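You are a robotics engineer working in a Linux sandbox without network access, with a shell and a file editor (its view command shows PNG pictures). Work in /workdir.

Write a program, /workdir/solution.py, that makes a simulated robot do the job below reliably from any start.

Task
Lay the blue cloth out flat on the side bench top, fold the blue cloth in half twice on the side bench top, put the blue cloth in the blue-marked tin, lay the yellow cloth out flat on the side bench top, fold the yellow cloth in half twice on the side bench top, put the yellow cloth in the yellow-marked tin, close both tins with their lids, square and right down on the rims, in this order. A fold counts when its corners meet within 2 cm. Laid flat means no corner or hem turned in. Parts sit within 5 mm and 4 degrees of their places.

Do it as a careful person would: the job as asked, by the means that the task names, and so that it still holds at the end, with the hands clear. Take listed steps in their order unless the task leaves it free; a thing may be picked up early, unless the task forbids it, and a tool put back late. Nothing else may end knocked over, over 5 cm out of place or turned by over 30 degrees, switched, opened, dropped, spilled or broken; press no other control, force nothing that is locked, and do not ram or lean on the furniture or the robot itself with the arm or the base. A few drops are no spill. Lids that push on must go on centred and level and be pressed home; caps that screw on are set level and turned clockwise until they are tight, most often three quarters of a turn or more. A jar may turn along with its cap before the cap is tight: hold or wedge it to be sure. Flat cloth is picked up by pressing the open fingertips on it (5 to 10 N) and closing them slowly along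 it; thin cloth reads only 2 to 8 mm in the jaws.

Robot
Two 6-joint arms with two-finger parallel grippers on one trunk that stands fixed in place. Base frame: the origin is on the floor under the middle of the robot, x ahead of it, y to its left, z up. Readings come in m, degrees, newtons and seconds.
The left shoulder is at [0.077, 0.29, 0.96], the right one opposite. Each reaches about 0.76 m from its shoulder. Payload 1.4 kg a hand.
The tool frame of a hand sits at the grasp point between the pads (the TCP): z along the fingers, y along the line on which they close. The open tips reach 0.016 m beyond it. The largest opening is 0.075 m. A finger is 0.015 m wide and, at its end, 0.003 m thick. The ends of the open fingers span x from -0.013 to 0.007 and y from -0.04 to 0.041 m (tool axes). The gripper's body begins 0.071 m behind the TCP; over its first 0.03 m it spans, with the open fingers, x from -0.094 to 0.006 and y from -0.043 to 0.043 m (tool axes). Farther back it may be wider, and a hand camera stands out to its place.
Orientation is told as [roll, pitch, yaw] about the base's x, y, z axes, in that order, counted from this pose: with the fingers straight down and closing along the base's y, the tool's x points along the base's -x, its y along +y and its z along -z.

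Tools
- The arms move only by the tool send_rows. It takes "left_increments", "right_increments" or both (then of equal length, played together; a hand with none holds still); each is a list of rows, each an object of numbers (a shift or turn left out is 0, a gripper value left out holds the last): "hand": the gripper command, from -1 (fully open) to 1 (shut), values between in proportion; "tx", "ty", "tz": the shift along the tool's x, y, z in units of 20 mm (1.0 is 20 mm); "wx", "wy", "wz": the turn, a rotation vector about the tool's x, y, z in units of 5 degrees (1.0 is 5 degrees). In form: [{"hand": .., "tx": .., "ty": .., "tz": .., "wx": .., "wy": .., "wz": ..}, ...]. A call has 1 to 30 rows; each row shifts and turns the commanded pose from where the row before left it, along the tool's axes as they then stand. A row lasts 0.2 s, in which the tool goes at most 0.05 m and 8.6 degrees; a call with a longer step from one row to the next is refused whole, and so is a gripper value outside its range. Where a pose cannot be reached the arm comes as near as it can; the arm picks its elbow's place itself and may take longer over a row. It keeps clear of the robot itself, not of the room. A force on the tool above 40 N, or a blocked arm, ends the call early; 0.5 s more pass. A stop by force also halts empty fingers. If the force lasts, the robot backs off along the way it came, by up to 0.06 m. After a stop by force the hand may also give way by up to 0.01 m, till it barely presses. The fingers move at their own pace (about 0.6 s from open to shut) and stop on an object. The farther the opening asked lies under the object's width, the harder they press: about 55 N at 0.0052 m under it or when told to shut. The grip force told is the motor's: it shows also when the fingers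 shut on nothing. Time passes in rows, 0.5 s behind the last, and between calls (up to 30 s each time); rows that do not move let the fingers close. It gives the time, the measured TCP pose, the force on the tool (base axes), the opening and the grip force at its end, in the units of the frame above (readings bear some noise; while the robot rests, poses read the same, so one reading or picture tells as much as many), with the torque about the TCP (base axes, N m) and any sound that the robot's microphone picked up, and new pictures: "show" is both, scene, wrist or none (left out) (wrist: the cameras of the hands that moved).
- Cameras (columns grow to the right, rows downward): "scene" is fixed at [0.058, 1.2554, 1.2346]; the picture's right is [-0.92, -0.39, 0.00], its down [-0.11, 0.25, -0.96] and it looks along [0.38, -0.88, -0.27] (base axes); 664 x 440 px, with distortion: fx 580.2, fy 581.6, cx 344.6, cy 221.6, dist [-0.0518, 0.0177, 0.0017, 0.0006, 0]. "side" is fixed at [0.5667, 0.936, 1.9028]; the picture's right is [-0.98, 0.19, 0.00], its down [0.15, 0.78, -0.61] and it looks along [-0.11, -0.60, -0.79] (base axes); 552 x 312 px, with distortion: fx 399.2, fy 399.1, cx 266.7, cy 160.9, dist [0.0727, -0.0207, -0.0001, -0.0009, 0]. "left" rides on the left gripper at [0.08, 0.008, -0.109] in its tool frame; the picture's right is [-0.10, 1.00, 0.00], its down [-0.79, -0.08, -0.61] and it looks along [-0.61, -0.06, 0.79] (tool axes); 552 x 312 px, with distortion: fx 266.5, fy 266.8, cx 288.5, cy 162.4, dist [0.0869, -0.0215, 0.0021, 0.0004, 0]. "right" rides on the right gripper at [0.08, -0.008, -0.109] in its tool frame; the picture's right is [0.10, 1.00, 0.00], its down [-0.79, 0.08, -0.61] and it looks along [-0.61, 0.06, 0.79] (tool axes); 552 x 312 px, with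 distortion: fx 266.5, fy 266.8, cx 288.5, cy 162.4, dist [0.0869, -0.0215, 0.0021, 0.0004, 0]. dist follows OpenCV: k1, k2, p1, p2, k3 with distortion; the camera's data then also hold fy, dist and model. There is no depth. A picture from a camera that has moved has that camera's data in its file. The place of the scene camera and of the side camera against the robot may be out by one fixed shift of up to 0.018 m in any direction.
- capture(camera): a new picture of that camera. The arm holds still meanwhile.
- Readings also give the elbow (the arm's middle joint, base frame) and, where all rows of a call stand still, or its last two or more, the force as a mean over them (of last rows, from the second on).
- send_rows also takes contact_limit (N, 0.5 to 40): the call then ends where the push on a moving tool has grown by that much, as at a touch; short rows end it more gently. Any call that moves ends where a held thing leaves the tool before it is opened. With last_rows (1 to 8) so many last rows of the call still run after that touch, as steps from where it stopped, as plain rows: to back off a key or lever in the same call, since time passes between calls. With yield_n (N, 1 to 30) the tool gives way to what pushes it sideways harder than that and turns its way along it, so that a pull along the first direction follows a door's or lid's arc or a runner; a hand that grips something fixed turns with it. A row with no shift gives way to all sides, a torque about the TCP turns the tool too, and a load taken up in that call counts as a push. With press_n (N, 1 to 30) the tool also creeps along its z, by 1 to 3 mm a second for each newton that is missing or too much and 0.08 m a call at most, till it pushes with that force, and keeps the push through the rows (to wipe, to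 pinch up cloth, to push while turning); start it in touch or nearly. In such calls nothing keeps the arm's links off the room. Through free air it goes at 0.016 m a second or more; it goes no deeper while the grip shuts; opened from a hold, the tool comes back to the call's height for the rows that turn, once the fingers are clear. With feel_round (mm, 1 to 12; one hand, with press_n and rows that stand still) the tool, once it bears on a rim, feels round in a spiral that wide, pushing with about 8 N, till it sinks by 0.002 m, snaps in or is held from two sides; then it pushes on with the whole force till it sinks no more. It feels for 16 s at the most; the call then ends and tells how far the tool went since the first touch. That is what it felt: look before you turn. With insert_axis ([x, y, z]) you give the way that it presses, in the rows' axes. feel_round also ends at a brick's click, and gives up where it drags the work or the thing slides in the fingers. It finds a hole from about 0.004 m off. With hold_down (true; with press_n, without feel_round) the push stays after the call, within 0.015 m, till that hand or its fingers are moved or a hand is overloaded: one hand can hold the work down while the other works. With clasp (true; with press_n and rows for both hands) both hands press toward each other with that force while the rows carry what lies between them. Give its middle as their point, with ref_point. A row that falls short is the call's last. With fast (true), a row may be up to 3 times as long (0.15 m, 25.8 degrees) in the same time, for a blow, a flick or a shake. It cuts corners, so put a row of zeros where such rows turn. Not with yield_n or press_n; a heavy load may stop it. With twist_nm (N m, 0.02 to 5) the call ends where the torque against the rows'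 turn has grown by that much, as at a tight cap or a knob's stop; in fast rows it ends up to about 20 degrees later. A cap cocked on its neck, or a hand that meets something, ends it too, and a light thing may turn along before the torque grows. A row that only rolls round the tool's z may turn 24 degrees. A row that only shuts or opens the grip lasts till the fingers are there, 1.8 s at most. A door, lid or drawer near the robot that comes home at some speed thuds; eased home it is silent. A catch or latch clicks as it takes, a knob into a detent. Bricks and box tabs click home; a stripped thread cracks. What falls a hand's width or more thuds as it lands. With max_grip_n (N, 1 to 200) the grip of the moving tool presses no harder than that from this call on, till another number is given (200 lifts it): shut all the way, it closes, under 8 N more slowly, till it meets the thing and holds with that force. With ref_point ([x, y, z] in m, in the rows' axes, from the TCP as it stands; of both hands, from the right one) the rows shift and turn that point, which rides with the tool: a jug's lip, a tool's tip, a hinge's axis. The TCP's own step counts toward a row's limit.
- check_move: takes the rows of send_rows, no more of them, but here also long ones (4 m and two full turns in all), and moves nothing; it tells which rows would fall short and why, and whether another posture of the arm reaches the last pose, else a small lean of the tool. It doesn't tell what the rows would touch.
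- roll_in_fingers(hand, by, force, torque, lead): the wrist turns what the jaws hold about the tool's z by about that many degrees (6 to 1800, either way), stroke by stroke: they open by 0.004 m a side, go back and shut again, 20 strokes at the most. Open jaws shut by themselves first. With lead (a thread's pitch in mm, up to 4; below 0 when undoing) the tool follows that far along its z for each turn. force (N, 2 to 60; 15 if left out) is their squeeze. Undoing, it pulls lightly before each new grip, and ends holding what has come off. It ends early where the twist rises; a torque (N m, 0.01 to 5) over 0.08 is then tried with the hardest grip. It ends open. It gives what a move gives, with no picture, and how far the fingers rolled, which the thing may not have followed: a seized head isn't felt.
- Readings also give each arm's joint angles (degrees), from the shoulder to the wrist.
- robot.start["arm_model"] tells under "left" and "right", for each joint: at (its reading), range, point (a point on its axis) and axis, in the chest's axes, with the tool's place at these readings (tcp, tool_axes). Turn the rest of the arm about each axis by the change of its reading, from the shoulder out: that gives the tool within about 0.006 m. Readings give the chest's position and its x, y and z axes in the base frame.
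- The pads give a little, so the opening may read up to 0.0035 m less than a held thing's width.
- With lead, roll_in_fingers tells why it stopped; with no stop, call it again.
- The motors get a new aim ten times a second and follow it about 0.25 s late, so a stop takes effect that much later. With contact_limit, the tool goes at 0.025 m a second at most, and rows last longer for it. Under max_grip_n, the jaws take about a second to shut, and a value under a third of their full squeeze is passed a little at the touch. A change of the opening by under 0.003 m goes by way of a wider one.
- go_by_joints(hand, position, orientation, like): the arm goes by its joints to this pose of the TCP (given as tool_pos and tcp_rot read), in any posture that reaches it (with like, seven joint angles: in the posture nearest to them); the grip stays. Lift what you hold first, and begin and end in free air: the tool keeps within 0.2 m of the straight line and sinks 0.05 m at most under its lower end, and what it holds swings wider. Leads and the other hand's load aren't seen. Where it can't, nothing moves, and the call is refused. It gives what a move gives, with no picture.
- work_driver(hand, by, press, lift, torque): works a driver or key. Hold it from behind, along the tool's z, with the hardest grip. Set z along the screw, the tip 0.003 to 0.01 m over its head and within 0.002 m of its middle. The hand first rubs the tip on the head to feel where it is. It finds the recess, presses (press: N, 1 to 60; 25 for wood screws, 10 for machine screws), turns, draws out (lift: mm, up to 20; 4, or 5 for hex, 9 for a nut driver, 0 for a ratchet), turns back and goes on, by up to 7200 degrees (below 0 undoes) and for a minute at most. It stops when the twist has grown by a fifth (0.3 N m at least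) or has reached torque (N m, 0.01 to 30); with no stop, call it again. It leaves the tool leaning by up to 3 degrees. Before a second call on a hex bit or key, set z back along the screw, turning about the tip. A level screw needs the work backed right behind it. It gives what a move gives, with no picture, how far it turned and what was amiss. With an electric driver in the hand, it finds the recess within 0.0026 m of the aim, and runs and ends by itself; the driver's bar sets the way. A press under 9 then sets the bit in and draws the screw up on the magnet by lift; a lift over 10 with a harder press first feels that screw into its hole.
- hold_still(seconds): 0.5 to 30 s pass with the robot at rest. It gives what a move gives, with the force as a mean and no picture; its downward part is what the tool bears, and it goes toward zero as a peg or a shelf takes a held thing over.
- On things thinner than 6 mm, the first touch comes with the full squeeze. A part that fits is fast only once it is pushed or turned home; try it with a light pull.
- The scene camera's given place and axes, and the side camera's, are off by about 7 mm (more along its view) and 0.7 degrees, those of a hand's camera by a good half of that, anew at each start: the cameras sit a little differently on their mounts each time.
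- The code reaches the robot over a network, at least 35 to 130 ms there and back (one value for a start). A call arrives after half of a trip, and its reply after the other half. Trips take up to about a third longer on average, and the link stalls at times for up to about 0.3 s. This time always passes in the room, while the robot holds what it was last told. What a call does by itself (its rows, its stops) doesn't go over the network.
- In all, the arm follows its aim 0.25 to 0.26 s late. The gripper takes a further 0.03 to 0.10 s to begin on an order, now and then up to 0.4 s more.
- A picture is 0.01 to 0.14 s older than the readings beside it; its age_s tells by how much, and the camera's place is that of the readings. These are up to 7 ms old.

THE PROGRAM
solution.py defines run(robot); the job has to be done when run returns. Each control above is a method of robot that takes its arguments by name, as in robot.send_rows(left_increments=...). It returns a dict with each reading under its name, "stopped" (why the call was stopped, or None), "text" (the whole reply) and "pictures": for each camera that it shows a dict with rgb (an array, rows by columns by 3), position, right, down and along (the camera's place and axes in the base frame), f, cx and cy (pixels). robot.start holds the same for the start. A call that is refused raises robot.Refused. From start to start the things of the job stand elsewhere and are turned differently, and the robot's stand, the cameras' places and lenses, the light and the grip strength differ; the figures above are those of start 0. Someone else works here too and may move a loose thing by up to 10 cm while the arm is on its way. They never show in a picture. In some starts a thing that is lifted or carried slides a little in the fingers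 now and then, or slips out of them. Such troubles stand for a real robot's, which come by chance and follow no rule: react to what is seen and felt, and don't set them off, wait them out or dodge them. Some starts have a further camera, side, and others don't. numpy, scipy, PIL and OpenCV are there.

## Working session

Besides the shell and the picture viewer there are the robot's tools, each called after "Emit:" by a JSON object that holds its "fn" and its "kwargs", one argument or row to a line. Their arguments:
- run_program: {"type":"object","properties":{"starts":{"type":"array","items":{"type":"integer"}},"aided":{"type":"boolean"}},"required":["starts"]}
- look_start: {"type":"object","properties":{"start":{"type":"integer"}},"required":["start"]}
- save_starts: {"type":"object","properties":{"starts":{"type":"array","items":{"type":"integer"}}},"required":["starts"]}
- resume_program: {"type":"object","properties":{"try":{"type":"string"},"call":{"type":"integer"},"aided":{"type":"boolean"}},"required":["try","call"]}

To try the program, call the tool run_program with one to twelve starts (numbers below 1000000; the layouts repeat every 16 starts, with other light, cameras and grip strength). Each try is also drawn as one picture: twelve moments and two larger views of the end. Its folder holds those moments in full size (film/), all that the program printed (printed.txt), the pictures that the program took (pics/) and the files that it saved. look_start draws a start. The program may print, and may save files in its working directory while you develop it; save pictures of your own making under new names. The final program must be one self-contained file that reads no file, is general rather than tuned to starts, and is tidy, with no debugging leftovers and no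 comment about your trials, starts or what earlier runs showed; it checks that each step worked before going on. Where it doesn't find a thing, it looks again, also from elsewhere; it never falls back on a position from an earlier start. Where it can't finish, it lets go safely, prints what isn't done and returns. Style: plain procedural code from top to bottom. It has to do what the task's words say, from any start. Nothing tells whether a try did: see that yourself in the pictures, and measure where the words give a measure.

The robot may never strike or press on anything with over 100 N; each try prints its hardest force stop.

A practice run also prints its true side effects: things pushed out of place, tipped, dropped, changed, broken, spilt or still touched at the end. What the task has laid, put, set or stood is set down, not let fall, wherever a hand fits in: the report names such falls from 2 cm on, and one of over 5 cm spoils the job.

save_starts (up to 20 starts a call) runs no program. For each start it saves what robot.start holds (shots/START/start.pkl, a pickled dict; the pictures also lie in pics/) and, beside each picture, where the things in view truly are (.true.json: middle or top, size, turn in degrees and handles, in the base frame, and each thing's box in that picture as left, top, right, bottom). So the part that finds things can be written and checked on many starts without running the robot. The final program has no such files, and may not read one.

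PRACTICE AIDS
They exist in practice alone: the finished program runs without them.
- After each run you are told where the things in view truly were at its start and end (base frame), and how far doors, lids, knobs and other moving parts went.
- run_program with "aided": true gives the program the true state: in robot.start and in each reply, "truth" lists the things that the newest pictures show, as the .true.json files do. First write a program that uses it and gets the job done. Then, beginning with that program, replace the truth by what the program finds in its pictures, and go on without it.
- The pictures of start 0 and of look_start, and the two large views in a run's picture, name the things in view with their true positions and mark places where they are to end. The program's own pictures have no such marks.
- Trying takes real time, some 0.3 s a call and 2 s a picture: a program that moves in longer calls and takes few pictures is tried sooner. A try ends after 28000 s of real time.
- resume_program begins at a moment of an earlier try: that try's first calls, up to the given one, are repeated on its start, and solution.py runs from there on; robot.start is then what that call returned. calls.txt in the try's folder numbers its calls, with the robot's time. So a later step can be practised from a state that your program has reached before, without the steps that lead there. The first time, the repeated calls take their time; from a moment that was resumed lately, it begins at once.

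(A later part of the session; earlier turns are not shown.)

```bash
cd /workdir/dev; cat p1_arm.py
```

```text
"""Lay out two cloths, fold each twice, put each in its tin and close the tins.

A pose is (position, rotation matrix) of a tool in the base frame. Lengths are in
metres and angles in radians.
"""
import itertools

import cv2
import numpy as np
from scipy import ndimage
from scipy.optimize import least_squares
from scipy.spatial.transform import Rotation

DEG = np.pi / 180
HANDS = ("left", "right")
OTHER = {"left": "right", "right": "left"}
SIDE = {"left": 1, "right": -1}
COLOURS = ("blue", "yellow")
UP = np.array([0.0, 0.0, 1.0])
FINGERS_DOWN = np.diag([-1.0, 1.0, -1.0])
OPEN = 0.075
TIP = np.array([0.002, 0.0, 0.014])  # between the fingertips, tool frame

# Joints: heading, shoulder, elbow, wrist pitch, wrist swing, roll.
JOINT_LOW = np.array([-140, -60, 42, -70, -84, -113]) * DEG  # a straighter elbow follows badly
JOINT_HIGH = np.array([140, 112, 155, 99, 84, 113]) * DEG
JOINT_FRICTION = np.array([0.3, 1.3, 0.75, 0.55, 0.55, 0.65]) * DEG
JOINT_PLAY = np.array([0.16, 0.08, 0.03, 0.03, 0.12, 0.15]) * DEG
JOINT_SAG = 0.07 * DEG  # per N m
JOINT_STIFFNESS = np.array([80, 80, 80, 12, 12, 12])  # N m per radian

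# Balls (tool x, y, z, radius) that enclose a gripper with its camera.
HAND_BALLS = np.array([[-0.004, 0, 0.0, 0.016], [-0.03, 0.028, -0.046, 0.014], [-0.03, -0.028, -0.046, 0.014],
                       [-0.084, 0.034, -0.072, 0.013], [-0.084, -0.034, -0.072, 0.013],
                       [-0.003, 0.036, -0.084, 0.012], [-0.003, -0.036, -0.084, 0.012], [-0.044, 0, -0.09, 0.035],
                       [-0.042, 0, -0.14, 0.033], [0.085, 0, -0.117, 0.018], [0.035, 0, -0.119, 0.012]])
ARM_ROOM = 0.028  # to be kept between the arms
CLEAR = 0.09  # a tool this high over the bench passes over all that is on it

ARMS = {}   # per hand: geometry, calibration and the state of its command
STATE = {}  # the robot, its last reply and what is known of the bench


# ---------------------------------------------------------------- geometry

def turn(vector):
    return cv2.Rodrigues(np.asarray(vector, float))[0]


def turn_of(matrix):
    return Rotation.from_matrix(matrix).as_rotvec()


def unit(vector):
    return vector / max(np.linalg.norm(vector), 1e-9)


def distance(a, b):
    return float(np.linalg.norm(np.asarray(a)[:2] - np.asarray(b)[:2]))


def heading(vector):
    return float(np.arctan2(vector[1], vector[0]))


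def toward(angle):
    return np.array([np.cos(angle), np.sin(angle)])


def wrap(angle, period=2 * np.pi):
    return (angle + period / 2) % period - period / 2


def above(point, height):
    """The point at this height over the bench top."""
    return np.array([point[0], point[1], STATE["bench_z"] + height])


def attitude(yaw, lean=0.0, lean_to=None):
    """Tool rotation: the camera faces yaw and the fingers point lean off the vertical toward lean_to."""
    lean_to = yaw if lean_to is None else lean_to
    return turn(lean * np.array([np.sin(lean_to), -np.cos(lean_to), 0])) @ turn(yaw * UP) @ FINGERS_DOWN


def yaw_of(rotation):
    return wrap(heading(rotation[:, 1]) - np.pi / 2)


def tip_pose(spot, height, rotation):
    return above(spot, height) - rotation @ TIP, rotation


def tip_of(pose):
    return pose[0] + pose[1] @ TIP


def leant(pose, lean, lean_to):
    """The pose tilted about its fingertips, so that the fingers point more toward lean_to."""
    rotation = turn(lean * np.array([np.sin(lean_to), -np.cos(lean_to), 0])) @ pose[1]
    return tip_of(pose) - rotation @ TIP, rotation


# ---------------------------------------------------------------- arm model

def read_pose(reply, hand):
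    rotation = Rotation.from_euler("xyz", reply[hand + "_tcp_rot"], degrees=True).as_matrix()
    return np.array(reply[hand + "_tool_pos"]), rotation @ FINGERS_DOWN


def set_up(robot):
    STATE.clear()
    STATE.update(robot=robot, reply=robot.start, bench_z=robot.start["chest position"][2] - 0.23, far=np.inf,
                 tins={}, lids={}, closed=[], cloths={}, chance=np.random.default_rng(0))
    for hand in HANDS:
        model = robot.start["arm_model"][hand]
        point, axis = np.array(model["point"]), np.array(model["axis"])
        wrist = point[5] + axis[5] * ((point[6] - point[5]) @ axis[5])
        ARMS[hand] = dict(
            base=np.r_[point[0][:2], point[1][2]] + robot.start["chest position"],
            links=[distance(point[1], point[0]), np.linalg.norm(point[3] - point[1]),
                   np.linalg.norm(point[4] - point[3]), np.linalg.norm(wrist - point[4])],
            tcp=np.array(model["tool_axes"]) @ (model["tcp"] - wrist),
            offset=np.zeros(6), shift=np.zeros(3), lens_shift=np.zeros(3), lens_turn=np.zeros(3),
            command=read_pose(robot.start, hand), bias=np.zeros(6), going=np.zeros(6), gap=OPEN, adrift=False)
        ARMS[hand]["joints"] = solve(hand, ARMS[hand]["command"])


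def chain(hand, joints):
    """Places of shoulder, elbow and both wrist joints, and the tool's pose, of the ideal arm."""
    arm = ARMS[hand]
    frame = turn(joints[0] * UP)
    places = [arm["base"] + frame[:, 0] * arm["links"][0]]
    for k in (1, 2, 3):
        frame = frame @ turn([0, joints[k], 0])
        places.append(places[-1] + frame[:, 2] * arm["links"][k])
    frame = frame @ turn([joints[4], 0, 0]) @ turn(joints[5] * UP)
    return np.array(places), (places[-1] + frame @ arm["tcp"], frame)


def solve(hand, pose):
    """Joint angles of the ideal arm for a pose; the elbow is straight where the pose is too far."""
    arm = ARMS[hand]
    out, upper, fore, drop = arm["links"]
    wrist = pose[0] - pose[1] @ arm["tcp"] - arm["base"]
    local = turn(-heading(wrist) * UP) @ pose[1]
    pitch = np.arctan2(local[0, 2], local[2, 2]) % (2 * np.pi)
    r, z = np.hypot(wrist[0], wrist[1]) - out - drop * np.sin(pitch), wrist[2] - drop * np.cos(pitch)
    bend = np.arccos(np.clip((r * r + z * z - upper ** 2 - fore ** 2) / (2 * upper * fore), -1, 1))
    lift = np.arctan2(r, z) - np.arctan2(fore * np.sin(bend), upper + fore * np.cos(bend))
    return np.array([heading(wrist), lift, bend, pitch - lift - bend,
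                     -np.arcsin(np.clip(local[1, 2], -1, 1)), np.arctan2(local[1, 0], local[1, 1])])


def give(hand, joints, force):
    """How far the joints give when the fingertips push with this force."""
    tips = [tip_of(chain(hand, joints + 0.001 * step)[1]) for step in np.vstack([np.zeros(6), np.eye(6)])]
    return (np.array(tips[1:]) - tips[0]) @ force / 0.001 / JOINT_STIFFNESS


def sag(hand, joints):
    """How far the pitch joints give under the arm's own weight."""
    reach = np.array(ARMS[hand]["links"][1:]) * np.sin(np.cumsum(joints[1:4])) * [31, 19, 23]
    return JOINT_SAG * np.r_[0, np.cumsum(reach[::-1])[::-1], 0, 0]


def true_pose(hand, joints, going):
    """Where the tool really is at these joint readings, by the calibration."""
    arm = ARMS[hand]
    position, rotation = chain(hand, joints + arm["offset"] + sag(hand, joints) - JOINT_PLAY * going)[1]
    return position + arm["shift"], rotation


def joints_for(hand, pose):
    """The joint readings at which the tool really is at this pose."""
    joints = solve(hand, (pose[0] - ARMS[hand]["shift"], pose[1])) - ARMS[hand]["offset"]
    return joints - sag(hand, joints)


def measured(hand):
    return true_pose(hand, solve(hand, read_pose(STATE["reply"], hand)), ARMS[hand]["going"])


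def aimed(hand):
    """The pose that the next path starts from: the measured one, or the aim of a tool that presses."""
    return true_pose(hand, ARMS[hand]["joints"], ARMS[hand]["going"])


def ball_centres(pose):
    return pose[0] + HAND_BALLS[:, :3] @ pose[1].T


def leeway(hand, pose):
    """The smallest angle by which the joints stay in range and the gripper off the trunk, wall and bench."""
    joints = joints_for(hand, pose)
    x, y, z = (ball_centres(chain(hand, joints)[1]) - ARMS[hand]["base"]).T
    plate = np.hypot(np.maximum(x - 0.124, 0), np.maximum(np.abs(z + 0.138) - 0.036, 0))
    foot = np.sqrt(x * x + y * y + np.maximum(z, 0) ** 2) - 0.075
    x, _, z = ball_centres(pose).T
    bench = np.r_[1, z[1:] - min(STATE["bench_z"], z[0] - 0.012)]
    room = np.min([plate, foot, STATE["far"] - x, bench] - HAND_BALLS[:, 3])
    return min((joints - JOINT_LOW).min(), (JOINT_HIGH - joints).min(), room / 0.35)


def balls(hand, pose):
    """Centres and radii of balls that enclose the gripper, wrist and forearm."""
    places = chain(hand, solve(hand, pose))[0]
    motor = places[3] + np.r_[unit((places[3] - places[0])[:2]) * 0.05, 0]
    centres = np.vstack([ball_centres(pose), motor, places[3], places[2],
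                         0.7 * places[2] + 0.3 * places[1], 0.4 * places[2] + 0.6 * places[1], places[1]])
    return centres, np.r_[HAND_BALLS[:, 3], 0.04, 0.035, 0.05, 0.055, 0.04, 0.065]


def clearance(poses):
    """The room between the two arms; a hand that is not named stays where it is."""
    (a, ra), (b, rb) = (balls(hand, poses.get(hand) or aimed(hand)) for hand in HANDS)
    return (np.linalg.norm(a[:, None] - b, axis=2) - ra[:, None] - rb).min()


# ---------------------------------------------------------------- motion

def steps_between(a, b, stride, swing=6 * DEG):
    return int(np.ceil(max(np.linalg.norm(b[0] - a[0]) / stride, np.linalg.norm(turn_of(a[1].T @ b[1])) / swing, 1)))


def straight(a, b, count):
    """count poses from a (left out) to b."""
    swing = turn_of(a[1].T @ b[1])
    return [(a[0] + (b[0] - a[0]) * k / count, a[1] @ turn(swing * k / count)) for k in range(1, count + 1)]


def command_for(hand, pose, force):
    """The command that takes the tool on to pose and pushes with the force there; every joint is led by its friction."""
    arm = ARMS[hand]
    joints = joints_for(hand, pose)
    change = joints + JOINT_PLAY * arm["going"] - arm["joints"]
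    arm["going"] = np.clip(arm["going"] + change / (0.12 * DEG), -1, 1)
    arm["joints"] = joints + JOINT_PLAY * arm["going"]
    led = arm["joints"] + arm["bias"] + JOINT_FRICTION * arm["going"]
    if force.any():
        led += give(hand, joints, force)
    return chain(hand, np.clip(led, JOINT_LOW - np.array([2, 2, 25, 2, 2, 2]) * DEG, JOINT_HIGH + 2 * DEG))[1]


def row_to(hand, command, gap):
    position, rotation = ARMS[hand]["command"]
    values = np.r_[rotation.T @ (command[0] - position) / 0.02, turn_of(rotation.T @ command[1]) / (5 * DEG),
                   np.clip(1 - 2 * gap / OPEN, -1, 1)]
    ARMS[hand].update(command=command, gap=gap)
    return dict(zip(("tx", "ty", "tz", "wx", "wy", "wz", "hand"), map(float, values.round(6))))


def cut_short():
    """Why the last call didn't take the tools to their aims, or None."""
    return STATE["reply"]["stopped"] or ("out of reach" if "out of reach" in STATE["reply"]["text"] else None)


def take_reading(hand):
    """Learn how far the resting arm lies off its command; start afresh if the command was cut short."""
    arm = ARMS[hand]
    pose = read_pose(STATE["reply"], hand)
    arm["joints"] = solve(hand, pose)
    arm["bias"] = solve(hand, arm["command"]) - arm["joints"] - JOINT_FRICTION * arm["going"]
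    if cut_short() or np.abs(arm["bias"]).max() > 6 * DEG:
        arm.update(command=pose, bias=np.zeros(6), going=np.zeros(6), adrift=True)


def item(values, k):
    values = np.atleast_1d(values)
    return values[min(k, len(values) - 1)]


def play(paths, gaps=None, push=0, slants=None, rest=0, free=True, **options):
    """Run the hands along paths of poses, one pose a row.

    Each hand's gap, and the downward push in newtons, is one value or one for each pose.
    A hand's slant is the sideways force (x, y) for each newton of push.
    free says that nothing holds the tools back at the end. Returns False if the robot stopped early.
    """
    count = max(len(path) for path in paths.values())
    rows, pace = {hand: [] for hand in paths}, 3 if options.get("fast") else 1
    for k in range(count + rest):
        commands = {hand: command_for(hand, path[min(k, len(path) - 1)], item(push, k) * np.r_[(slants or {}).get(hand, [0, 0]), -1])
                    for hand, path in paths.items()}
        parts = max(steps_between(ARMS[hand]["command"], commands[hand], 0.049 * pace, 8.4 * DEG * pace) for hand in paths)
        for hand in paths:
            gap = item((gaps or {}).get(hand, ARMS[hand]["gap"]), k)
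            for part in straight(ARMS[hand]["command"], commands[hand], parts):
                rows[hand].append(row_to(hand, part, gap))
    for first in range(0, len(next(iter(rows.values()))), 30):
        batch = {hand + "_increments": rows[hand][first:first + 30] for hand in paths}
        STATE["reply"] = STATE["robot"].send_rows(**batch, **options)
        if cut_short():
            print("move cut short:", cut_short())  #DEV
            break
    if free or cut_short():
        for hand in paths:
            take_reading(hand)
    return not cut_short()


def move(goals, stride=0.035, **options):
    """Move the tools in straight lines; they arrive together."""
    count = max(steps_between(aimed(hand), goal, stride) for hand, goal in goals.items())
    return play({hand: straight(aimed(hand), goal, count) for hand, goal in goals.items()}, **options)


def settle(goals, within=0.001):
    """Correct what friction has left of the way to the goals."""
    for _ in range(3):
        off = {hand: goal for hand, goal in goals.items() if steps_between(measured(hand), goal, within, within * 8) > 1}
        if not off:
            break
        move(off, rest=2)


def rise(hands, height, **options):
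    """Lift the tools straight up to at least this height over the bench, leaning as the wrists need it."""
    goals = {}
    for hand in hands:
        position, rotation = measured(hand)
        if position[2] < STATE["bench_z"] + height - 0.005:
            goals[hand] = within_reach(hand, (above(position, height), rotation))
    return move(goals, **options) if goals else True


def within_reach(hand, pose):
    """The pose, leant toward or away from the shoulder as far as is needed to reach it."""
    tried = []
    for lean in sorted(range(-40, 80, 2), key=abs):
        option = leant(pose, lean * DEG, heading(pose[0] - ARMS[hand]["base"]))
        tried.append((leeway(hand, option), option))
        if tried[-1][0] > DEG:
            break
    return max(tried, key=lambda each: each[0])[1]


def apart(poses):
    """The poses within reach; two hands lean away from each other as far as they need to."""
    way = heading(tip_of(poses["right"]) - tip_of(poses["left"])) if len(poses) == 2 else 0
    for lean in np.arange(0, 45, 3) * DEG:
        option = {hand: within_reach(hand, leant(pose, SIDE[hand] * lean, way)) for hand, pose in poses.items()}
        if len(poses) == 1 or clearance(option) > ARM_ROOM:
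            break
    return option


def joint_path(hand, goal):
    """Poses along an even turn of all joints to goal, kept above the lower of its two ends."""
    first, last = joints_for(hand, aimed(hand)), joints_for(hand, goal)
    count = max(steps_between(aimed(hand), goal, 0.04, 7 * DEG), int(np.abs(last - first).max() / (9 * DEG)))
    floor = min(aimed(hand)[0][2], goal[0][2])
    path = [true_pose(hand, first + (last - first) * k / count, 0) for k in range(1, count + 1)]
    return [within_reach(hand, (np.r_[position[:2], max(position[2], floor)], rotation))
            for position, rotation in path[:-1]] + [goal]


def rest_pose(hand):
    base = ARMS[hand]["base"]
    return base + [0.26, SIDE[hand] * 0.1, -0.01], attitude(SIDE[hand] * 10 * DEG, 8 * DEG)


def regain(hand):
    """Give an empty hand whose command was cut short a known one again."""
    arm = ARMS[hand]
    position, rotation = chain(hand, joints_for(hand, within_reach(hand, measured(hand))))[1]
    angles = Rotation.from_matrix(rotation @ FINGERS_DOWN).as_euler("xyz", degrees=True)
    try:
        STATE["reply"] = STATE["robot"].go_by_joints(hand=hand, position=position.tolist(), orientation=angles.tolist())
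    except STATE["robot"].Refused:
        return
    arm.update(command=(position, rotation), going=np.zeros(6), adrift=False)
    take_reading(hand)


def travel(goals, **options):
    """Go through free air to the goals; an empty hand that is in the way makes room first."""
    rise(goals, CLEAR)
    for hand in goals:
        if ARMS[hand]["adrift"]:
            regain(hand)
    paths = {hand: joint_path(hand, goal) for hand, goal in goals.items()}
    count = max(len(path) for path in paths.values())
    room = min(clearance({hand: path[min(k, len(path) - 1)] for hand, path in paths.items()}) for k in range(count))
    if room < min(ARM_ROOM, clearance({}) - 0.002):
        idle = [hand for hand in HANDS if hand not in goals and ARMS[hand]["gap"] > 0]
        rise(idle, CLEAR)
        move({hand: aside(hand, aimed(hand)) for hand in idle or goals})
        play({hand: joint_path(hand, rest_pose(hand) if idle else aside(hand, goals[hand])) for hand in idle or goals})
        paths = {hand: joint_path(hand, goal) for hand, goal in goals.items()}
    return play(paths, **options)


def aside(hand, pose):
    return within_reach(hand, (pose[0] + [0, SIDE[hand] * 0.09, 0.01], pose[1]))


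def park(hands=HANDS):
    travel({hand: rest_pose(hand) for hand in hands}, gaps={hand: OPEN for hand in hands})
```

```bash
cd /workdir/dev; cat p4_hold.py
```

```text
# ---------------------------------------------------------------- pinching cloth

PINCH_GAP = 0.042
PINCH_PUSH = 8.0  # friction adds about 3 N


def clear_of_tins(pose):
    centres, radii = ball_centres(pose), HAND_BALLS[:, 3]
    low = centres[:, 2] - radii < STATE["bench_z"] + TIN_HEIGHT + 0.005
    return not in_tins(centres[low], radii[low] + 0.005).any()


def has_room(hand, pose, allowance=0.0):
    return leeway(hand, pose) > -allowance * 2 and clearance({hand: pose}) > ARM_ROOM - allowance and clear_of_tins(pose)


def closing_pose(grip, part, height=0.0):
    """The pose when the jaws have shut by this part.

    Two fingers on the cloth close evenly and pinch up its top layer. In a scoop the inner finger
    stays and pins all layers, and the hand tilts to keep the outer one on the bench, under their hems.
    """
    outer, inner = grip["bite"]
    if not grip["layers"]:
        return tip_pose((outer + inner) / 2, height, grip["rotation"])
    gap = distance(outer, inner) * (1 - part)
    tilt = min(np.arctan2(0.001 + 0.00065 * grip["layers"], gap) - 2.7 * DEG, 7 * DEG)
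    pose = tip_pose(inner + (outer - inner) * (1 - part) / 2, height + np.sin(tilt) * gap / 2, grip["rotation"])
    return leant(pose, tilt, heading(inner - outer))


def find_bite(grip, mask):
    """The places (outer, inner) of the two fingertips nearest to the grip's target, or None."""
    points, target = grip["points"], grip["target"]
    across = toward(grip["yaw"] + np.pi / 2)
    if grip["layers"]:
        strip = (points[mask & (np.abs(cross(points - target, across)) < 0.008)] - target) @ across
        if len(strip) < 600:
            return None
        way = -np.sign(strip.mean())
        edge = target + way * across * np.percentile(way * strip, 99)
        return edge + way * across * 0.012, edge - way * across * (grip["gap"] - 0.003)
    depth = ndimage.distance_transform_edt(mask) * MAP_STEP
    rows, columns = np.round(across * grip["gap"] / 2 / MAP_STEP).astype(int)
    room = np.minimum(np.roll(depth, (rows, columns), (0, 1)), np.roll(depth, (-rows, -columns), (0, 1)))
    spot = points.reshape(-1, 2)[np.where(room >= grip["margin"], np.linalg.norm(points - target, axis=2), 1).argmin()]
    if distance(spot, target) > 0.025 + grip["gap"] / 2:
        return None
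    return sorted([spot + across * grip["gap"] / 2, spot - across * grip["gap"] / 2], key=lambda tip: distance(tip, target))


def make_grip(hand, shape, target, yaw, lean=0, **details):
    """A pinch with this yaw next to the target, or None; a scoop, if layers are given.

    It leans by as nearly this many degrees as the hand can. Its margin is from the cloth's edge to a fingertip.
    """
    row, column = np.round((target - shape["points"][0, 0]) / MAP_STEP).astype(int)
    half = int(2.4 * details.get("gap", PINCH_GAP) / MAP_STEP)
    near = np.s_[max(row - half, 0):row + half, max(column - half, 0):column + half]
    grip = dict(points=shape["points"][near], mask=shape["mask"][near], target=target, yaw=yaw,
                gap=PINCH_GAP, layers=0, margin=0.012, hover=0.018, push=PINCH_PUSH) | details
    grip["bite"] = find_bite(grip, grip["mask"])
    if grip["bite"] is None or in_tins(np.array(grip["bite"]), 0.022).any():
        return None
    for angle in sorted(range(-21, 43, 3), key=lambda angle: abs(angle - lean)):
        grip.update(rotation=attitude(yaw, angle * DEG), cost=abs(angle * DEG) + distance(grip["bite"][0], target) / 0.02)
        poses = closing_pose(grip, 1), closing_pose(grip, 0, 0.04)
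        if all(leeway(hand, pose) > DEG for pose in poses) and clear_of_tins(poses[0]):
            return grip
    return None


def find_grips(hand, shape, target, gap):
    """All ways for the hand to pinch the cloth next to the target."""
    yaws = heading(target - ARMS[hand]["base"][:2]) + np.arange(-105, 106, 15) * DEG
    return [grip for yaw in yaws if (grip := make_grip(hand, shape, target, yaw, gap=gap))]


def opening(hand):
    return STATE["reply"][hand + "_finger_gap"]


def holds(hand):
    return opening(hand) > 0.0004


def follow_edge(grip, own, bare):
    """Shift the grip's target and mask to where the cloth's edge shows now; tell whether it was found."""
    off = np.linalg.norm(grip["points"] - grip["target"], axis=2)
    if grip["mask"][off < 0.025].all():
        return (bare & shrunk(grip["mask"], 15)).sum() < 300
    seen = (own * 0.6 - bare) * np.exp(-(off / 0.03) ** 2)
    area = np.pad(grip["mask"] * 2.0 - 1, 35, mode="edge")
    score = cv2.matchTemplate(area.astype(np.float32), seen.astype(np.float32), cv2.TM_CCORR) / (np.abs(seen).sum() + 30)
    shifts = 35 - np.indices(score.shape)
    best = (score - 0.004 * np.hypot(*shifts)).argmax()
    shift = shifts.reshape(2, -1)[:, best]
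    print("   follow", shift, "%.2f" % score.flat[best])  #DEV
    mask = ndimage.shift(grip["mask"], shift, order=0, mode="nearest")
    grip.update(target=grip["target"] + shift * MAP_STEP, mask=grown(mask, 15) & ~bare & (mask | own))
    return score.flat[best] > 0.45


def fit_bite(hand, grip, planned):
    """Put the bite at the grip's target, or nearer to the planned place if the hand has no room there; tell whether it fits."""
    for part in (0, 0.3, 0.6, 1):
        bite = find_bite(dict(grip, target=grip["target"] + (planned - grip["target"]) * part), grip["mask"])
        for lean in (0, 4, -4, 8, 12) if bite else ():
            option = dict(grip, bite=bite, rotation=leant((UP, grip["rotation"]), lean * DEG, grip["yaw"])[1])
            if all(has_room(hand, closing_pose(option, 0, height), 0.006) for height in (0, 0.03)):
                grip.update(option)
                return True
    return False


def approach(hand, colour, grip):
    """Look at the place from close by and bring the open fingertips just over it."""
    rotation, spot = grip["rotation"], np.mean(grip["bite"], axis=0)
    lookouts = [within_reach(hand, tip_pose(spot - back * toward(grip["yaw"]), 0.058, rotation)) for back in (0.03, 0.015, 0)]
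    lookout = next((pose for pose in lookouts if has_room(hand, pose)), lookouts[-1])
    if not (travel({hand: within_reach(hand, tip_pose(spot, 0.08, rotation))}, gaps={hand: OPEN}) and move({hand: lookout}, rest=2)):
        return False
    view = look(hand)
    level = np.dstack([grip["points"], np.full(grip["mask"].shape, STATE["bench_z"] + 0.001)])
    found = follow_edge(grip, *(sample(view, mask, level) > 0.5 for mask in cloth_and_ground(view, colour)))
    if not (found and fit_bite(hand, grip, spot)):
        print("the cloth isn't where it was seen", found, find_bite(grip, grip["mask"]) is not None)  #DEV
        rise([hand], CLEAR)
        return False
    high, low = closing_pose(grip, 0, 0.05), closing_pose(grip, 0, grip["hover"])
    play({hand: straight(aimed(hand), high, 2) + straight(high, low, 3)}, gaps={hand: distance(*grip["bite"])}, rest=2)
    settle({hand: low}, 0.0015)
    return not cut_short()


def shut_on(grips):
    """Press the fingertips down and shut them slowly; return the hands that got nothing, open and lifted again."""
    push = max(grip["push"] for grip in grips.values())
    slants = {hand: 0.25 * unit(grip["bite"][1] - grip["bite"][0]) for hand, grip in grips.items() if grip["layers"]}
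    widths = {hand: distance(*grip["bite"]) for hand, grip in grips.items()}
    steps = int(min(widths.values()) / 0.0035)  # the jaws don't follow shorter ones
    parts = np.delete(np.linspace(0, 1, steps + 1), -2).repeat(2)
    for attempt in range(10):  # a ply that slides in the closing jaws ends the call
        paths = {hand: [closing_pose(grip, part) for part in parts] for hand, grip in grips.items()}
        count = 1 if attempt else 5
        done = play({hand: straight(aimed(hand), path[0], count) + path[:1] * 2 for hand, path in paths.items()},
                    push=[0] * count + [push / 2, push], rest=1, free=False) \
            and play(paths, {hand: widths[hand] * (1 - parts) for hand in grips}, push, slants, rest=2, free=False)
        if done or "left the tool" not in cut_short():
            break
        for hand in grips:
            ARMS[hand]["gap"] = opening(hand)
        parts = parts[parts >= min([1] + [1 - (opening(hand) - 0.003) / widths[hand] for hand in grips])]
    [DEV(hand, grips[hand]) for hand in grips]  #DEV
    done = done and move({hand: here(hand, 0.01) for hand in grips}, stride=0.005, rest=3)
    for hand, grip in grips.items():
        if done and grip["layers"] and opening(hand) > 0.005:  # cloth that lies flat between the tips wedges them
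            print("wedged", opening(hand), STATE["reply"][hand + "_gripper_force"])  #DEV
            play({hand: paths[hand][-1:] * 5 + [closing_pose(grip, 1, 0.009)]},
                 {hand: [0] * 2 + [0.016] * 7 + [0.012, 0.008, 0.004, 0]}, rest=10, free=False)
    missed = [hand for hand in grips if not (done and holds(hand))]
    if missed:
        move({hand: closing_pose(grips[hand], 1, 0.012) for hand in missed}, gaps={hand: PINCH_GAP for hand in missed}, rest=2)
        rise(missed, 0.06, stride=0.02)
    return missed


def pinch(colour, grips, tries=3):
    """Pinch the cloth with one hand or with both at once, trying again with a wider bite where it fails."""
    missed = list(grips)
    for _ in range(tries):
        if not all(approach(hand, colour, grips[hand]) for hand in missed):
            return False
        missed = shut_on({hand: grips[hand] for hand in missed})
        if not missed:
            return all(holds(hand) for hand in grips)
        for hand in missed:
            grips[hand]["gap"] += 0.007
    return False


def release(shifts, gap=PINCH_GAP, push=0.0):
    """Open the fingers while the hands shift, which smooths the pinched cloth out."""
    play({hand: [aimed(hand)] * 2 + straight(aimed(hand), (aimed(hand)[0] + np.r_[shift, 0], aimed(hand)[1]), 10)
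          for hand, shift in shifts.items()},
         gaps={hand: np.r_[0, np.linspace(0, gap, 10)] for hand in shifts}, push=[push / 2, push], rest=1, free=False)


def carry(route, stride=0.025, **options):
    """Move the hands in step through a list of their poses; tell whether they still hold cloth."""
    paths = {hand: [] for hand in route[0]}
    last = {hand: aimed(hand) for hand in paths}
    for goals in map(apart, route):
        count = max(steps_between(last[hand], goals[hand], stride) for hand in paths)
        for poses in zip(*(straight(last[hand], goals[hand], count) for hand in paths)):
            for hand, pose in apart(dict(zip(paths, poses))).items():
                paths[hand].append(pose)
        last = goals
    return play(paths, free=False, **options) and all(holds(hand) for hand in paths)


def here(hand, height, shift=0.0):
    """The hand's present pose, with the fingertips at this height and shifted."""
    return tip_pose(tip_of(aimed(hand))[:2] + shift, height, aimed(hand)[1])


def work_spot(colour, depth=CLOTH, wanted=0.02):
    """The middle of a place for cloth of this depth: near the robot, between the tins and the other cloth."""
    x = max(STATE["near"] + 0.04 + depth / 2, ARMS["left"]["base"][0] + 0.345)
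    lowest = max(tin[1] for tin in STATE["tins"].values()) + TIN / 2 + CLOTH / 2 + 0.045
    y = max(wanted, lowest + 0.035)
    for other, outline in STATE["cloths"].items():
        beside = outline[np.abs(outline[:, 0] - x) < depth / 2 + 0.04]
        if other != colour and len(beside):
            y = min(y, beside[:, 1].min() - CLOTH / 2 - 0.04)
    return np.array([x, max(y, lowest)])


def set_down(colour):
    """Lower cloth that the hands may still hold on to the free part of the bench and let go."""
    shut = [hand for hand in HANDS if ARMS[hand]["gap"] == 0]
    if not shut:
        return
    tips = np.array([tip_of(measured(hand)) for hand in shut])
    if any(holds(hand) for hand in shut):
        if tips[:, 2].max() > STATE["bench_z"] + 0.1:
            shift = work_spot(colour) - tips[:, :2].mean(0)
            carry([{hand: here(hand, 0.22, shift) for hand in shut}])
        carry([{hand: here(hand, 0.02) for hand in shut}])
    release({hand: np.zeros(2) for hand in shut})
    rise(shut, 0.08, stride=0.02)


# ---------------------------------------------------------------- holding an edge with both hands

def jaws(grip):
    """Where the fingertips meet."""
    return tip_of(closing_pose(grip, 1))[:2]


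def tilted_away(hand, grips):
    """The pose in which a hand that holds its grip leaves room for the other one, whose place it has dragged closer; or None."""
    grip, other = grips[hand], grips[OTHER[hand]]
    between = unit(jaws(other) - jaws(grip))
    for spare, lean, way in itertools.product((0.02, 0.003), range(0, 57, 8), (heading(between), -SIDE[hand] * np.pi / 2)):
        pose = within_reach(hand, leant(closing_pose(grip, 1, 0.006), lean * DEG, way))
        if leeway(hand, pose) > 0 and clear_of_tins(pose) and all(
                clearance({hand: pose, OTHER[hand]: tip_pose(jaws(other) - between * 0.022, height, other["rotation"])}) > ARM_ROOM + spare
                for height in (0, 0.04, 0.08)):
            return pose
    return None


def plan_hold(shape, edges, gap):
    """The best grips on the two ends of one of the edges (cost, end, end, shortfall), or None.

    The edge is to be turned to run along y. Then the hands have the plan's rotations, and the edge
    faces along x (way +1) or against it (way -1). Jaws that close along the corners' diagonals leave the fewest waves.
    """
    options, known = [], {}
    for cost, first, last, shortfall in edges:
        for ends, shift in (((first, last), shortfall / 2), ((last, first), -shortfall / 2)):
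            twist = wrap(np.pi / 2 - heading(ends[0] - ends[1]))
            way = 1 if cross(ends[0] - ends[1], shape["middle"] - ends[1]) > 0 else -1
            if abs(twist) > 115 * DEG:
                continue
            keys = [(hand, *end) for hand, end in zip(HANDS, ends)]
            for key in set(keys) - set(known):
                known[key] = find_grips(key[0], shape, np.array(key[1:]), gap)
            for pair in itertools.product(*(known[key] for key in keys)):
                wanted = np.array([grip["yaw"] + twist for grip in pair])
                yaws = np.clip(wanted, -55 * DEG, 55 * DEG)
                effort = (2 * abs(wanted - yaws) + 1.2 * abs(yaws - np.array([-45, 45]) * way * DEG)).sum()
                options.append(dict(cost=cost + (effort + sum(grip["cost"] for grip in pair) + abs(twist)) / 2,
                                    grips=dict(zip(HANDS, pair)), yaws=yaws, way=way, shift=shift))
    for plan in sorted(options, key=lambda plan: plan["cost"])[:400]:
        for first in sorted(HANDS, key=lambda hand: -distance(jaws(plan["grips"][hand]), ARMS[hand]["base"])):
            if pose := tilted_away(first, plan["grips"]):
                return dict(plan, first=first, waiting=pose, line=toward(np.pi / 2), rotations=dict(zip(HANDS, map(attitude, plan["yaws"]))))
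    return None


def pinch_both(colour, plan):
    """Pinch with both hands at once, or one after the other where they are too close for that."""
    grips, first = plan["grips"], plan["first"]
    if all(clearance({hand: closing_pose(grip, 0, 0.018 if hand == first else height) for hand, grip in grips.items()})
           > ARM_ROOM + 0.016 for height in (0.018, 0.08)):
        return pinch(colour, {hand: grips[hand] for hand in (first, OTHER[first])})
    return pinch(colour, {first: grips[first]}) and carry([{first: plan["waiting"]}]) and pinch(colour, {OTHER[first]: grips[OTHER[first]]})


def span():
    return distance(*(tip_of(measured(hand)) for hand in HANDS))


def edge_at(plan, middle, height):
    """Poses of the hands that hold the edge along the plan's line, with its middle there."""
    return {hand: tip_pose(middle + SIDE[hand] * plan["line"] * plan["width"] / 2, height, plan["rotations"][hand]) for hand in HANDS}


def hang(plan, middle, height):
    """Lift the pinched edge to this place, turn it to run along the plan's line and pull it taut."""
    plan["width"] = span()
    first, last = {hand: here(hand, 0.05) for hand in HANDS}, edge_at(plan, middle + overhang(plan), height)
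    route = [first]
    for k, poses in enumerate(zip(*(straight(first[hand], last[hand], 4) for hand in HANDS))):
        left, right = (tip_of(pose)[:2] for pose in poses)
        route.append({hand: tip_pose((left + right) / 2 + SIDE[hand] * unit(left - right) * plan["width"] / 2,
                                     max(height * (0.55, 0.8, 0.95, 1)[k], 0.13), pose[1]) for hand, pose in zip(HANDS, poses)})
    if not carry(route, rest=3):
        return False
    while plan["width"] < 1.3 * CLOTH and span() > plan["width"] - 0.01:
        plan["width"] += 0.013
        if not carry([edge_at(plan, middle + overhang(plan), height)], stride=0.004, rest=2):
            return False
    print("taut at %.3f of %.3f" % (span(), plan["width"]))  #DEV
    plan["width"] = span() + 0.004
    return True


def overhang(plan):
    """The shift that keeps a long held edge away from the tins."""
    return np.array([0, max(plan["width"] - CLOTH, 0) / 2])


def slip_off(shifts):
    """Open the fingers just above the cloth, so that scooped hems unfold, and draw the hands outward and up."""
    move({hand: here(hand, 0.014, shift * 0.3) for hand, shift in shifts.items()}, gaps={hand: 0.022 for hand in shifts},
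         stride=0.004, rest=2, free=False)
    move({hand: within_reach(hand, here(hand, 0.035, shift * 0.7)) for hand, shift in shifts.items()}, stride=0.01, free=False)
    rise(shifts, 0.08)
```

```bash
cd /workdir/dev; cat p6_fold.py
```

```text
# ---------------------------------------------------------------- folding

ROUNDS = 30  # of looking at a cloth and doing what it needs next


def side_middle(shape, ends):
    """The point of the outline that lies half way between two corners."""
    return shape["outline"][np.linalg.norm(shape["outline"] - ends[:, None], axis=2).max(0).argmin()]


def fold_fault(shape, folds):
    """How far the layers lie apart, by the outline of a cloth that is folded in half this often."""
    sides = np.sort(cv2.minAreaRect(shape["outline"].astype(np.float32))[1])
    print("extent", folds, np.round(sides * 1e3), "fill %.2f" % (shape["area"] / sides.prod()))  #DEV
    return max(np.abs(sides * [2, folds] - 1.055 * CLOTH).max(), (0.95 - shape["area"] / sides.prod()) * CLOTH)


def corner_fault(colour, shape):
    """How far the top corner of the twice folded cloth, where its two seams meet, lies from the outline's corner.

    It is also at fault where the cloth inside those seams isn't plain: then another layer's edge lies there.
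    """
    tip, out = outline_corners(shape)[3], diagonal(find_quad(shape), 3)
    view = best_view(dict(views=shape["views"] + views_of("left", around(tip, 0.03), 1, True)), tip - out * 0.015)
    ticks = np.arange(-0.012, 0.07, 0.0006)
    a, b = (np.r_[toward(heading(out) + angle * DEG), 0] for angle in (135, -135))
    points = above(tip, 0.011) + ticks[:, None, None] * a + ticks[:, None] * b
    image, cloth = sample(view, stitch_brightness(view, colour), points), shrunk(sample(view, cloth_pixels(view, colour), points) > 0.5, 7)
    seams = []
    for axis in (0, 1):
        smooth = ndimage.gaussian_filter(image, np.roll([0.7, 2.1], axis))
        ridge = np.clip((smooth - np.maximum(np.roll(smooth, 3, axis), np.roll(smooth, -3, axis))) / SEAM[colour], -0.5, 1) * cloth
        seams.append(np.max([np.mean([np.roll(ridge, (round(k * slope), -k), (axis, 1 - axis)) for k in range(3, 36, 2)], axis=0)
                             for slope in np.arange(-0.3, 0.31, 0.05)], axis=0))
    score = np.minimum(*seams)[:-48, :-48]
    row, column = np.unravel_index(score.argmax(), score.shape)
    shade = sample(view, np.log(view["rgb"].mean(2) + 5), points)
    detail = np.abs(ndimage.gaussian_filter(shade, 1.5) - ndimage.gaussian_filter(shade, 3.5))[row + 9:row + 45, column + 9:column + 45]
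    print("extent corner s%.2f d%.0f r%.0f" % (score.max(), distance(points[row, column], tip - out * 0.0055) * 1e3, np.percentile(detail, 97) * 1e3))  #DEV
    return max(distance(points[row, column], tip - out * 0.0055), np.percentile(detail, 97) / 2)


def first_fold(colour, shape):
    """Lift the cloth by the middles of its side hems, so that it hangs doubled, and lay it down with the corners trailing."""
    corners, grips = outline_corners(shape), {}
    for hand, ends in zip(HANDS, (corners[[3, 2]], corners[[0, 1]])):
        yaw = heading(ends[1] - ends[0]) - SIDE[hand] * np.pi / 2
        grips[hand] = make_grip(hand, shape, side_middle(shape, ends), yaw, 15, margin=0.007)
    if not (all(grips.values()) and pinch(colour, grips, 1)):
        return False
    plan = dict(line=toward(np.pi / 2), rotations={hand: turn((-SIDE[hand] * np.pi / 2 - grip["yaw"]) * UP) @ grip["rotation"]
                                                   for hand, grip in grips.items()})
    middle = work_spot(colour, CLOTH / 2, 0.04)
    STATE["cloths"][colour] = around(middle, 0.13)
    route = ((-0.145, 0.135), (-0.135, 0.115), (-0.055, 0.085), (0.005, 0.03), (0.023, 0.012), (0.035, 0.008))
    if not (hang(plan, middle + [route[0][0], 0], route[0][1])
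            and carry([edge_at(plan, middle + [ahead, 0], up) for ahead, up in route[1:]], stride=0.012)):
        return False
    slip_off(dict.fromkeys(HANDS, np.array([0.025, 0])))
    rep("fold1")  #DEV
    return True


def tin_lean(colour):
    """By how many degrees the right hand has to lean to reach into the tin."""
    return next((lean for lean in range(0, 43, 3)
                 if leeway("right", tip_pose(STATE["tins"][colour], 0.01, attitude(tins_yaw(), lean * DEG))) > 0), 0)


def brush(hand, spot, way):
    """Stroke the fingertips this way over a hem that stands up, and press it flat at the spot."""
    floor = spot[2] - STATE["bench_z"]
    poses = [within_reach(hand, tip_pose(spot[:2] - way * back, floor + up, aimed(hand)[1])) for back, up in (
        (0.06, 0.055), (0.06, 0.035), (0.055, 0.02), (0.046, 0.015), (0.037, 0.014), (0.028, 0.013), (0.02, 0.012), (0.012, 0.011),
        (0.005, 0.009), (0, 0.005), (0, 0))]
    move({hand: poses[0]}, gaps={hand: 0}, rest=1)
    play({hand: poses}, push=[0] * len(poses) + [3], rest=3, free=False)
    rise([hand], 0.06, stride=0.02)


def scoop(hand, colour, grip):
    """Scoop up the hems and peel them back; where a layer stays behind, lay the others back on it."""
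    if not (grip and pinch(colour, {hand: grip}, 1)):
        return False
    rep("pinched")  #DEV
    way = unit(grip["bite"][0] - grip["bite"][1])
    hem, along = grip["bite"][0] - way * 0.016, toward(grip["yaw"])
    if not carry([{hand: tip_pose(jaws(grip) - way * 0.055, 0.074, grip["rotation"])}], stride=0.012, rest=2):
        return False
    view = look(hand)
    strip = np.array([[above(jaws(grip) + way * out + along * aside, 0.002) for out in np.arange(-0.008, 0.015, 0.002)]
                      for aside in np.arange(-0.024, 0.02, 0.002)])
    own, bare = (sample(view, mask, strip).sum() for mask in cloth_and_ground(view, colour))
    print("left behind", round(own), round(bare)); rep("peeled")  #DEV
    if own <= bare / 3:
        return True
    STATE["deeper"] = min(STATE["deeper"] + 0.006, 0.012)
    if carry([{hand: tip_pose(jaws(grip) + way * ahead, height, grip["rotation"])} for ahead, height in ((-0.008, 0.035), (0.002, 0.012))],
             stride=0.01):
        slip_off({hand: way * 0.014})
        for aside in (0, -0.022):
            brush(hand, above(hem + along * aside, 0.003), way)
        rep("laid back")  #DEV
    return False


def second_fold(colour, shape):
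    """Scoop up both layers at the right, turn that half over on to the left one and draw the square within the right hand's reach."""
    corners = find_quad(shape)
    way = unit(corners[3] - corners[0])
    grip = make_grip("left", shape, corners[0] + 0.25 * (corners[1] - corners[0]), heading(way) - np.pi / 2,
                     gap=0.036 + STATE["deeper"], layers=2, push=9, hover=0.025)
    if not scoop("left", colour, grip):
        return False
    start, rotation = grip["bite"][1], attitude(grip["yaw"])
    length = 2 * ((corners[0] + corners[3]) / 2 - start) @ way + 0.002
    route = [{"left": leant(tip_pose(start + way * ahead, up, rotation), roll * DEG, heading(-way))} for ahead, up, roll in (
        (length / 2, 0.088, 20), (length - 0.055, 0.078, 35), (length - 0.022, 0.052, 45),
        (length - 0.004, 0.025, 45), (length, 0.01, 45), (length + 0.022, 0.03, 45), (length + 0.022, 0.06, 0))]
    if not carry(route[:-2], stride=0.012, rest=1):
        return False
    move({"left": here("left", 0.016)}, gaps={"left": 0.02}, rest=2, free=False)
    carry(route[-2:], stride=0.012)
    rep("off")  #DEV
    STATE["cloths"][colour] = around(corners.mean(0) - way * 0.05, 0.09)
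    brush("left", above(corners[3] - way * 0.006 + unit(corners[2] - corners[3]) * 0.016, 0.003), way)
    rep("fold2")  #DEV
    first, last = (within_reach("left", tip_pose(corners.mean(0) + way * ahead, 0.003, rotation)) for ahead in (0.035, -0.075))
    if put_down("left", first, 4):
        move({"left": last}, stride=0.008, push=4, rest=1, free=False)
    rep("drawn")  #DEV
    return rise(["left"], CLEAR, stride=0.02)


def stow(colour, shape):
    """Scoop the folded cloth up by the hems next to its corners and trail it into its tin; tell whether it left the bench."""
    park(["left"])
    locate_tins()
    corners, tin, square = find_quad(shape), STATE["tins"][colour], tins_yaw()
    yaw = heading(corners[2] - corners[3])
    grip = make_grip("right", shape, corners[3] + 0.4 * (corners[2] - corners[3]), yaw, tin_lean(colour),
                     gap=0.044 + STATE["deeper"], layers=4, push=11, hover=0.03)
    if not scoop("right", colour, grip):
        return False
    way, offsets = toward(square + np.pi / 2), shape["outline"] - jaws(grip)
    ends, length = offsets @ toward(yaw), (offsets @ toward(yaw - np.pi / 2)).max()
    spot, rotation = tin - toward(square) * (ends.min() + ends.max() - 0.008) / 2, turn((square - yaw) * UP) @ grip["rotation"]
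    lift = [{"right": tip_pose(jaws(grip) - way * back * length, up, grip["rotation"])} for back, up in ((0.8, length), (1, 0.16))]
    route = [{"right": tip_pose(spot + way * aside, up, rotation)} for aside, up in (
        (0.12, 0.16), (-0.055, 0.16), (-0.055, length + 0.02), (0.4 * length - 0.055, 0.9 * length),
        (0.7 * length - 0.055, 0.65 * length), (0.93 * length - 0.055, 0.35 * length), (length - 0.055, 0.012))]
    if carry(lift, stride=0.015, rest=2) and carry(route[:2], stride=0.02, rest=3) and carry(route[2:], stride=0.01, rest=1):
        rep("in")  #DEV
        slip_off({"right": way * 0.014})
        rep("off")  #DEV
        brush("right", above(spot + toward(square) * (ends.min() + 0.018) + way * 0.055, 0.006), way)
        rep("stowed")  #DEV
        print("tin", np.round(tin * 1e3))  #DEV
    return True


def lies_in_tin(colour):
    """Tell whether the cloth covers the word in its tin and keeps within the rim."""
    tin = STATE["tins"][colour]
    views = views_of("right", around(tin, 0.1), 3, True)
    rim = tin + square_sides(tins_yaw(), RIM, (0,), (-0.004,))[0]
    rim = np.dstack([rim, np.full(rim.shape[:2], STATE["bench_z"] + TIN_HEIGHT)])
    over = sum(sample(view, tint(view, colour), rim) for view in views) > len(views) - 0.5
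    print("in tin?", np.sum(over), [find_lettering(view, colour) is None for view in views])  #DEV
    return np.sum(over) < 2 and all(find_lettering(view, colour) is None for view in views)


def fetch_back(colour):
    """Pinch up a cloth that lies in or on the tins and bring it back to the free part of the bench."""
    middle = np.mean(list(STATE["tins"].values()), axis=0)
    views = views_of("right", around(middle, 0.2), 3)
    points = grid(middle, 0.3, 0.003, 0.008)
    cloth = sum(sample(view, tint(view, colour), points) for view in views) > len(views) / 2
    off = np.min([np.abs((points[..., :2] - tin) @ turn(tins_yaw() * UP)[:2, :2]).max(2) for tin in STATE["tins"].values()], axis=0)
    if any(find_lettering(view, colour) is not None for view in views):
        cloth &= np.abs(points[..., :2] - STATE["tins"][colour]).max(2) > TIN / 2
    depth = ndimage.distance_transform_edt(cloth & (np.abs(off - TIN / 2) > 0.012)) * 0.003
    if depth.max() < 0.012:
        return False
    spot = points.reshape(-1, 3)[depth.argmax(), :2]
    yaw = heading(spot - ARMS["right"]["base"][:2])
    over = within_reach("right", tip_pose(spot, 0.02, attitude(yaw)))
    grip = dict(bite=[spot + way * toward(yaw + np.pi / 2) * PINCH_GAP / 2 for way in (1, -1)], rotation=over[1], layers=0, push=PINCH_PUSH)
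    if travel({"right": within_reach("right", tip_pose(spot, CLEAR, over[1]))}, gaps={"right": PINCH_GAP}) \
            and move({"right": over}, stride=0.015) and not shut_on({"right": grip}):
        STATE["cloths"][colour] = around(work_spot(colour), 0.16)
        carry([{"right": here("right", 0.3)}, {"right": here("right", 0.3, work_spot(colour) - spot)}])
        set_down(colour)
    return True


def put_away(colour):
    """Lay the cloth flat, fold it twice and put it in its tin; a fold that has gone wrong is opened again."""
    folds = 0
    STATE.update(tried=[], area=0, stalls=0, stretches=0, combings=0)
    for count in range(ROUNDS):
        if OVER(): return False  #DEV
        set_down(colour)
        park(["right"])
        shape, spare = survey_cloth(colour), 0.03 * (count / ROUNDS) ** 4
        STATE["shape"] = shape; DEV("state"); mark("round")  #DEV
        if shape is None:
            park(["left"])
            if not fetch_back(colour):
                return False
            folds = 0
        elif folds == 2 and fold_fault(shape, 2) < 0.017 + spare and corner_fault(colour, shape) < 0.015 + spare:
            if stow(colour, shape):
                set_down(colour)
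                if lies_in_tin(colour):
                    del STATE["cloths"][colour]
                    return True
                fetch_back(colour)
                folds = 0
        elif folds and fold_fault(shape, 1) < 0.01 + spare:
            if second_fold(colour, shape):
                STATE["deeper"] = 0
            folds = 2
        elif flatten(colour, shape, 0.007 + spare):
            first_fold(colour, shape)
            folds, STATE["deeper"] = 1, 0
        else:
            folds = 0
    return False
```

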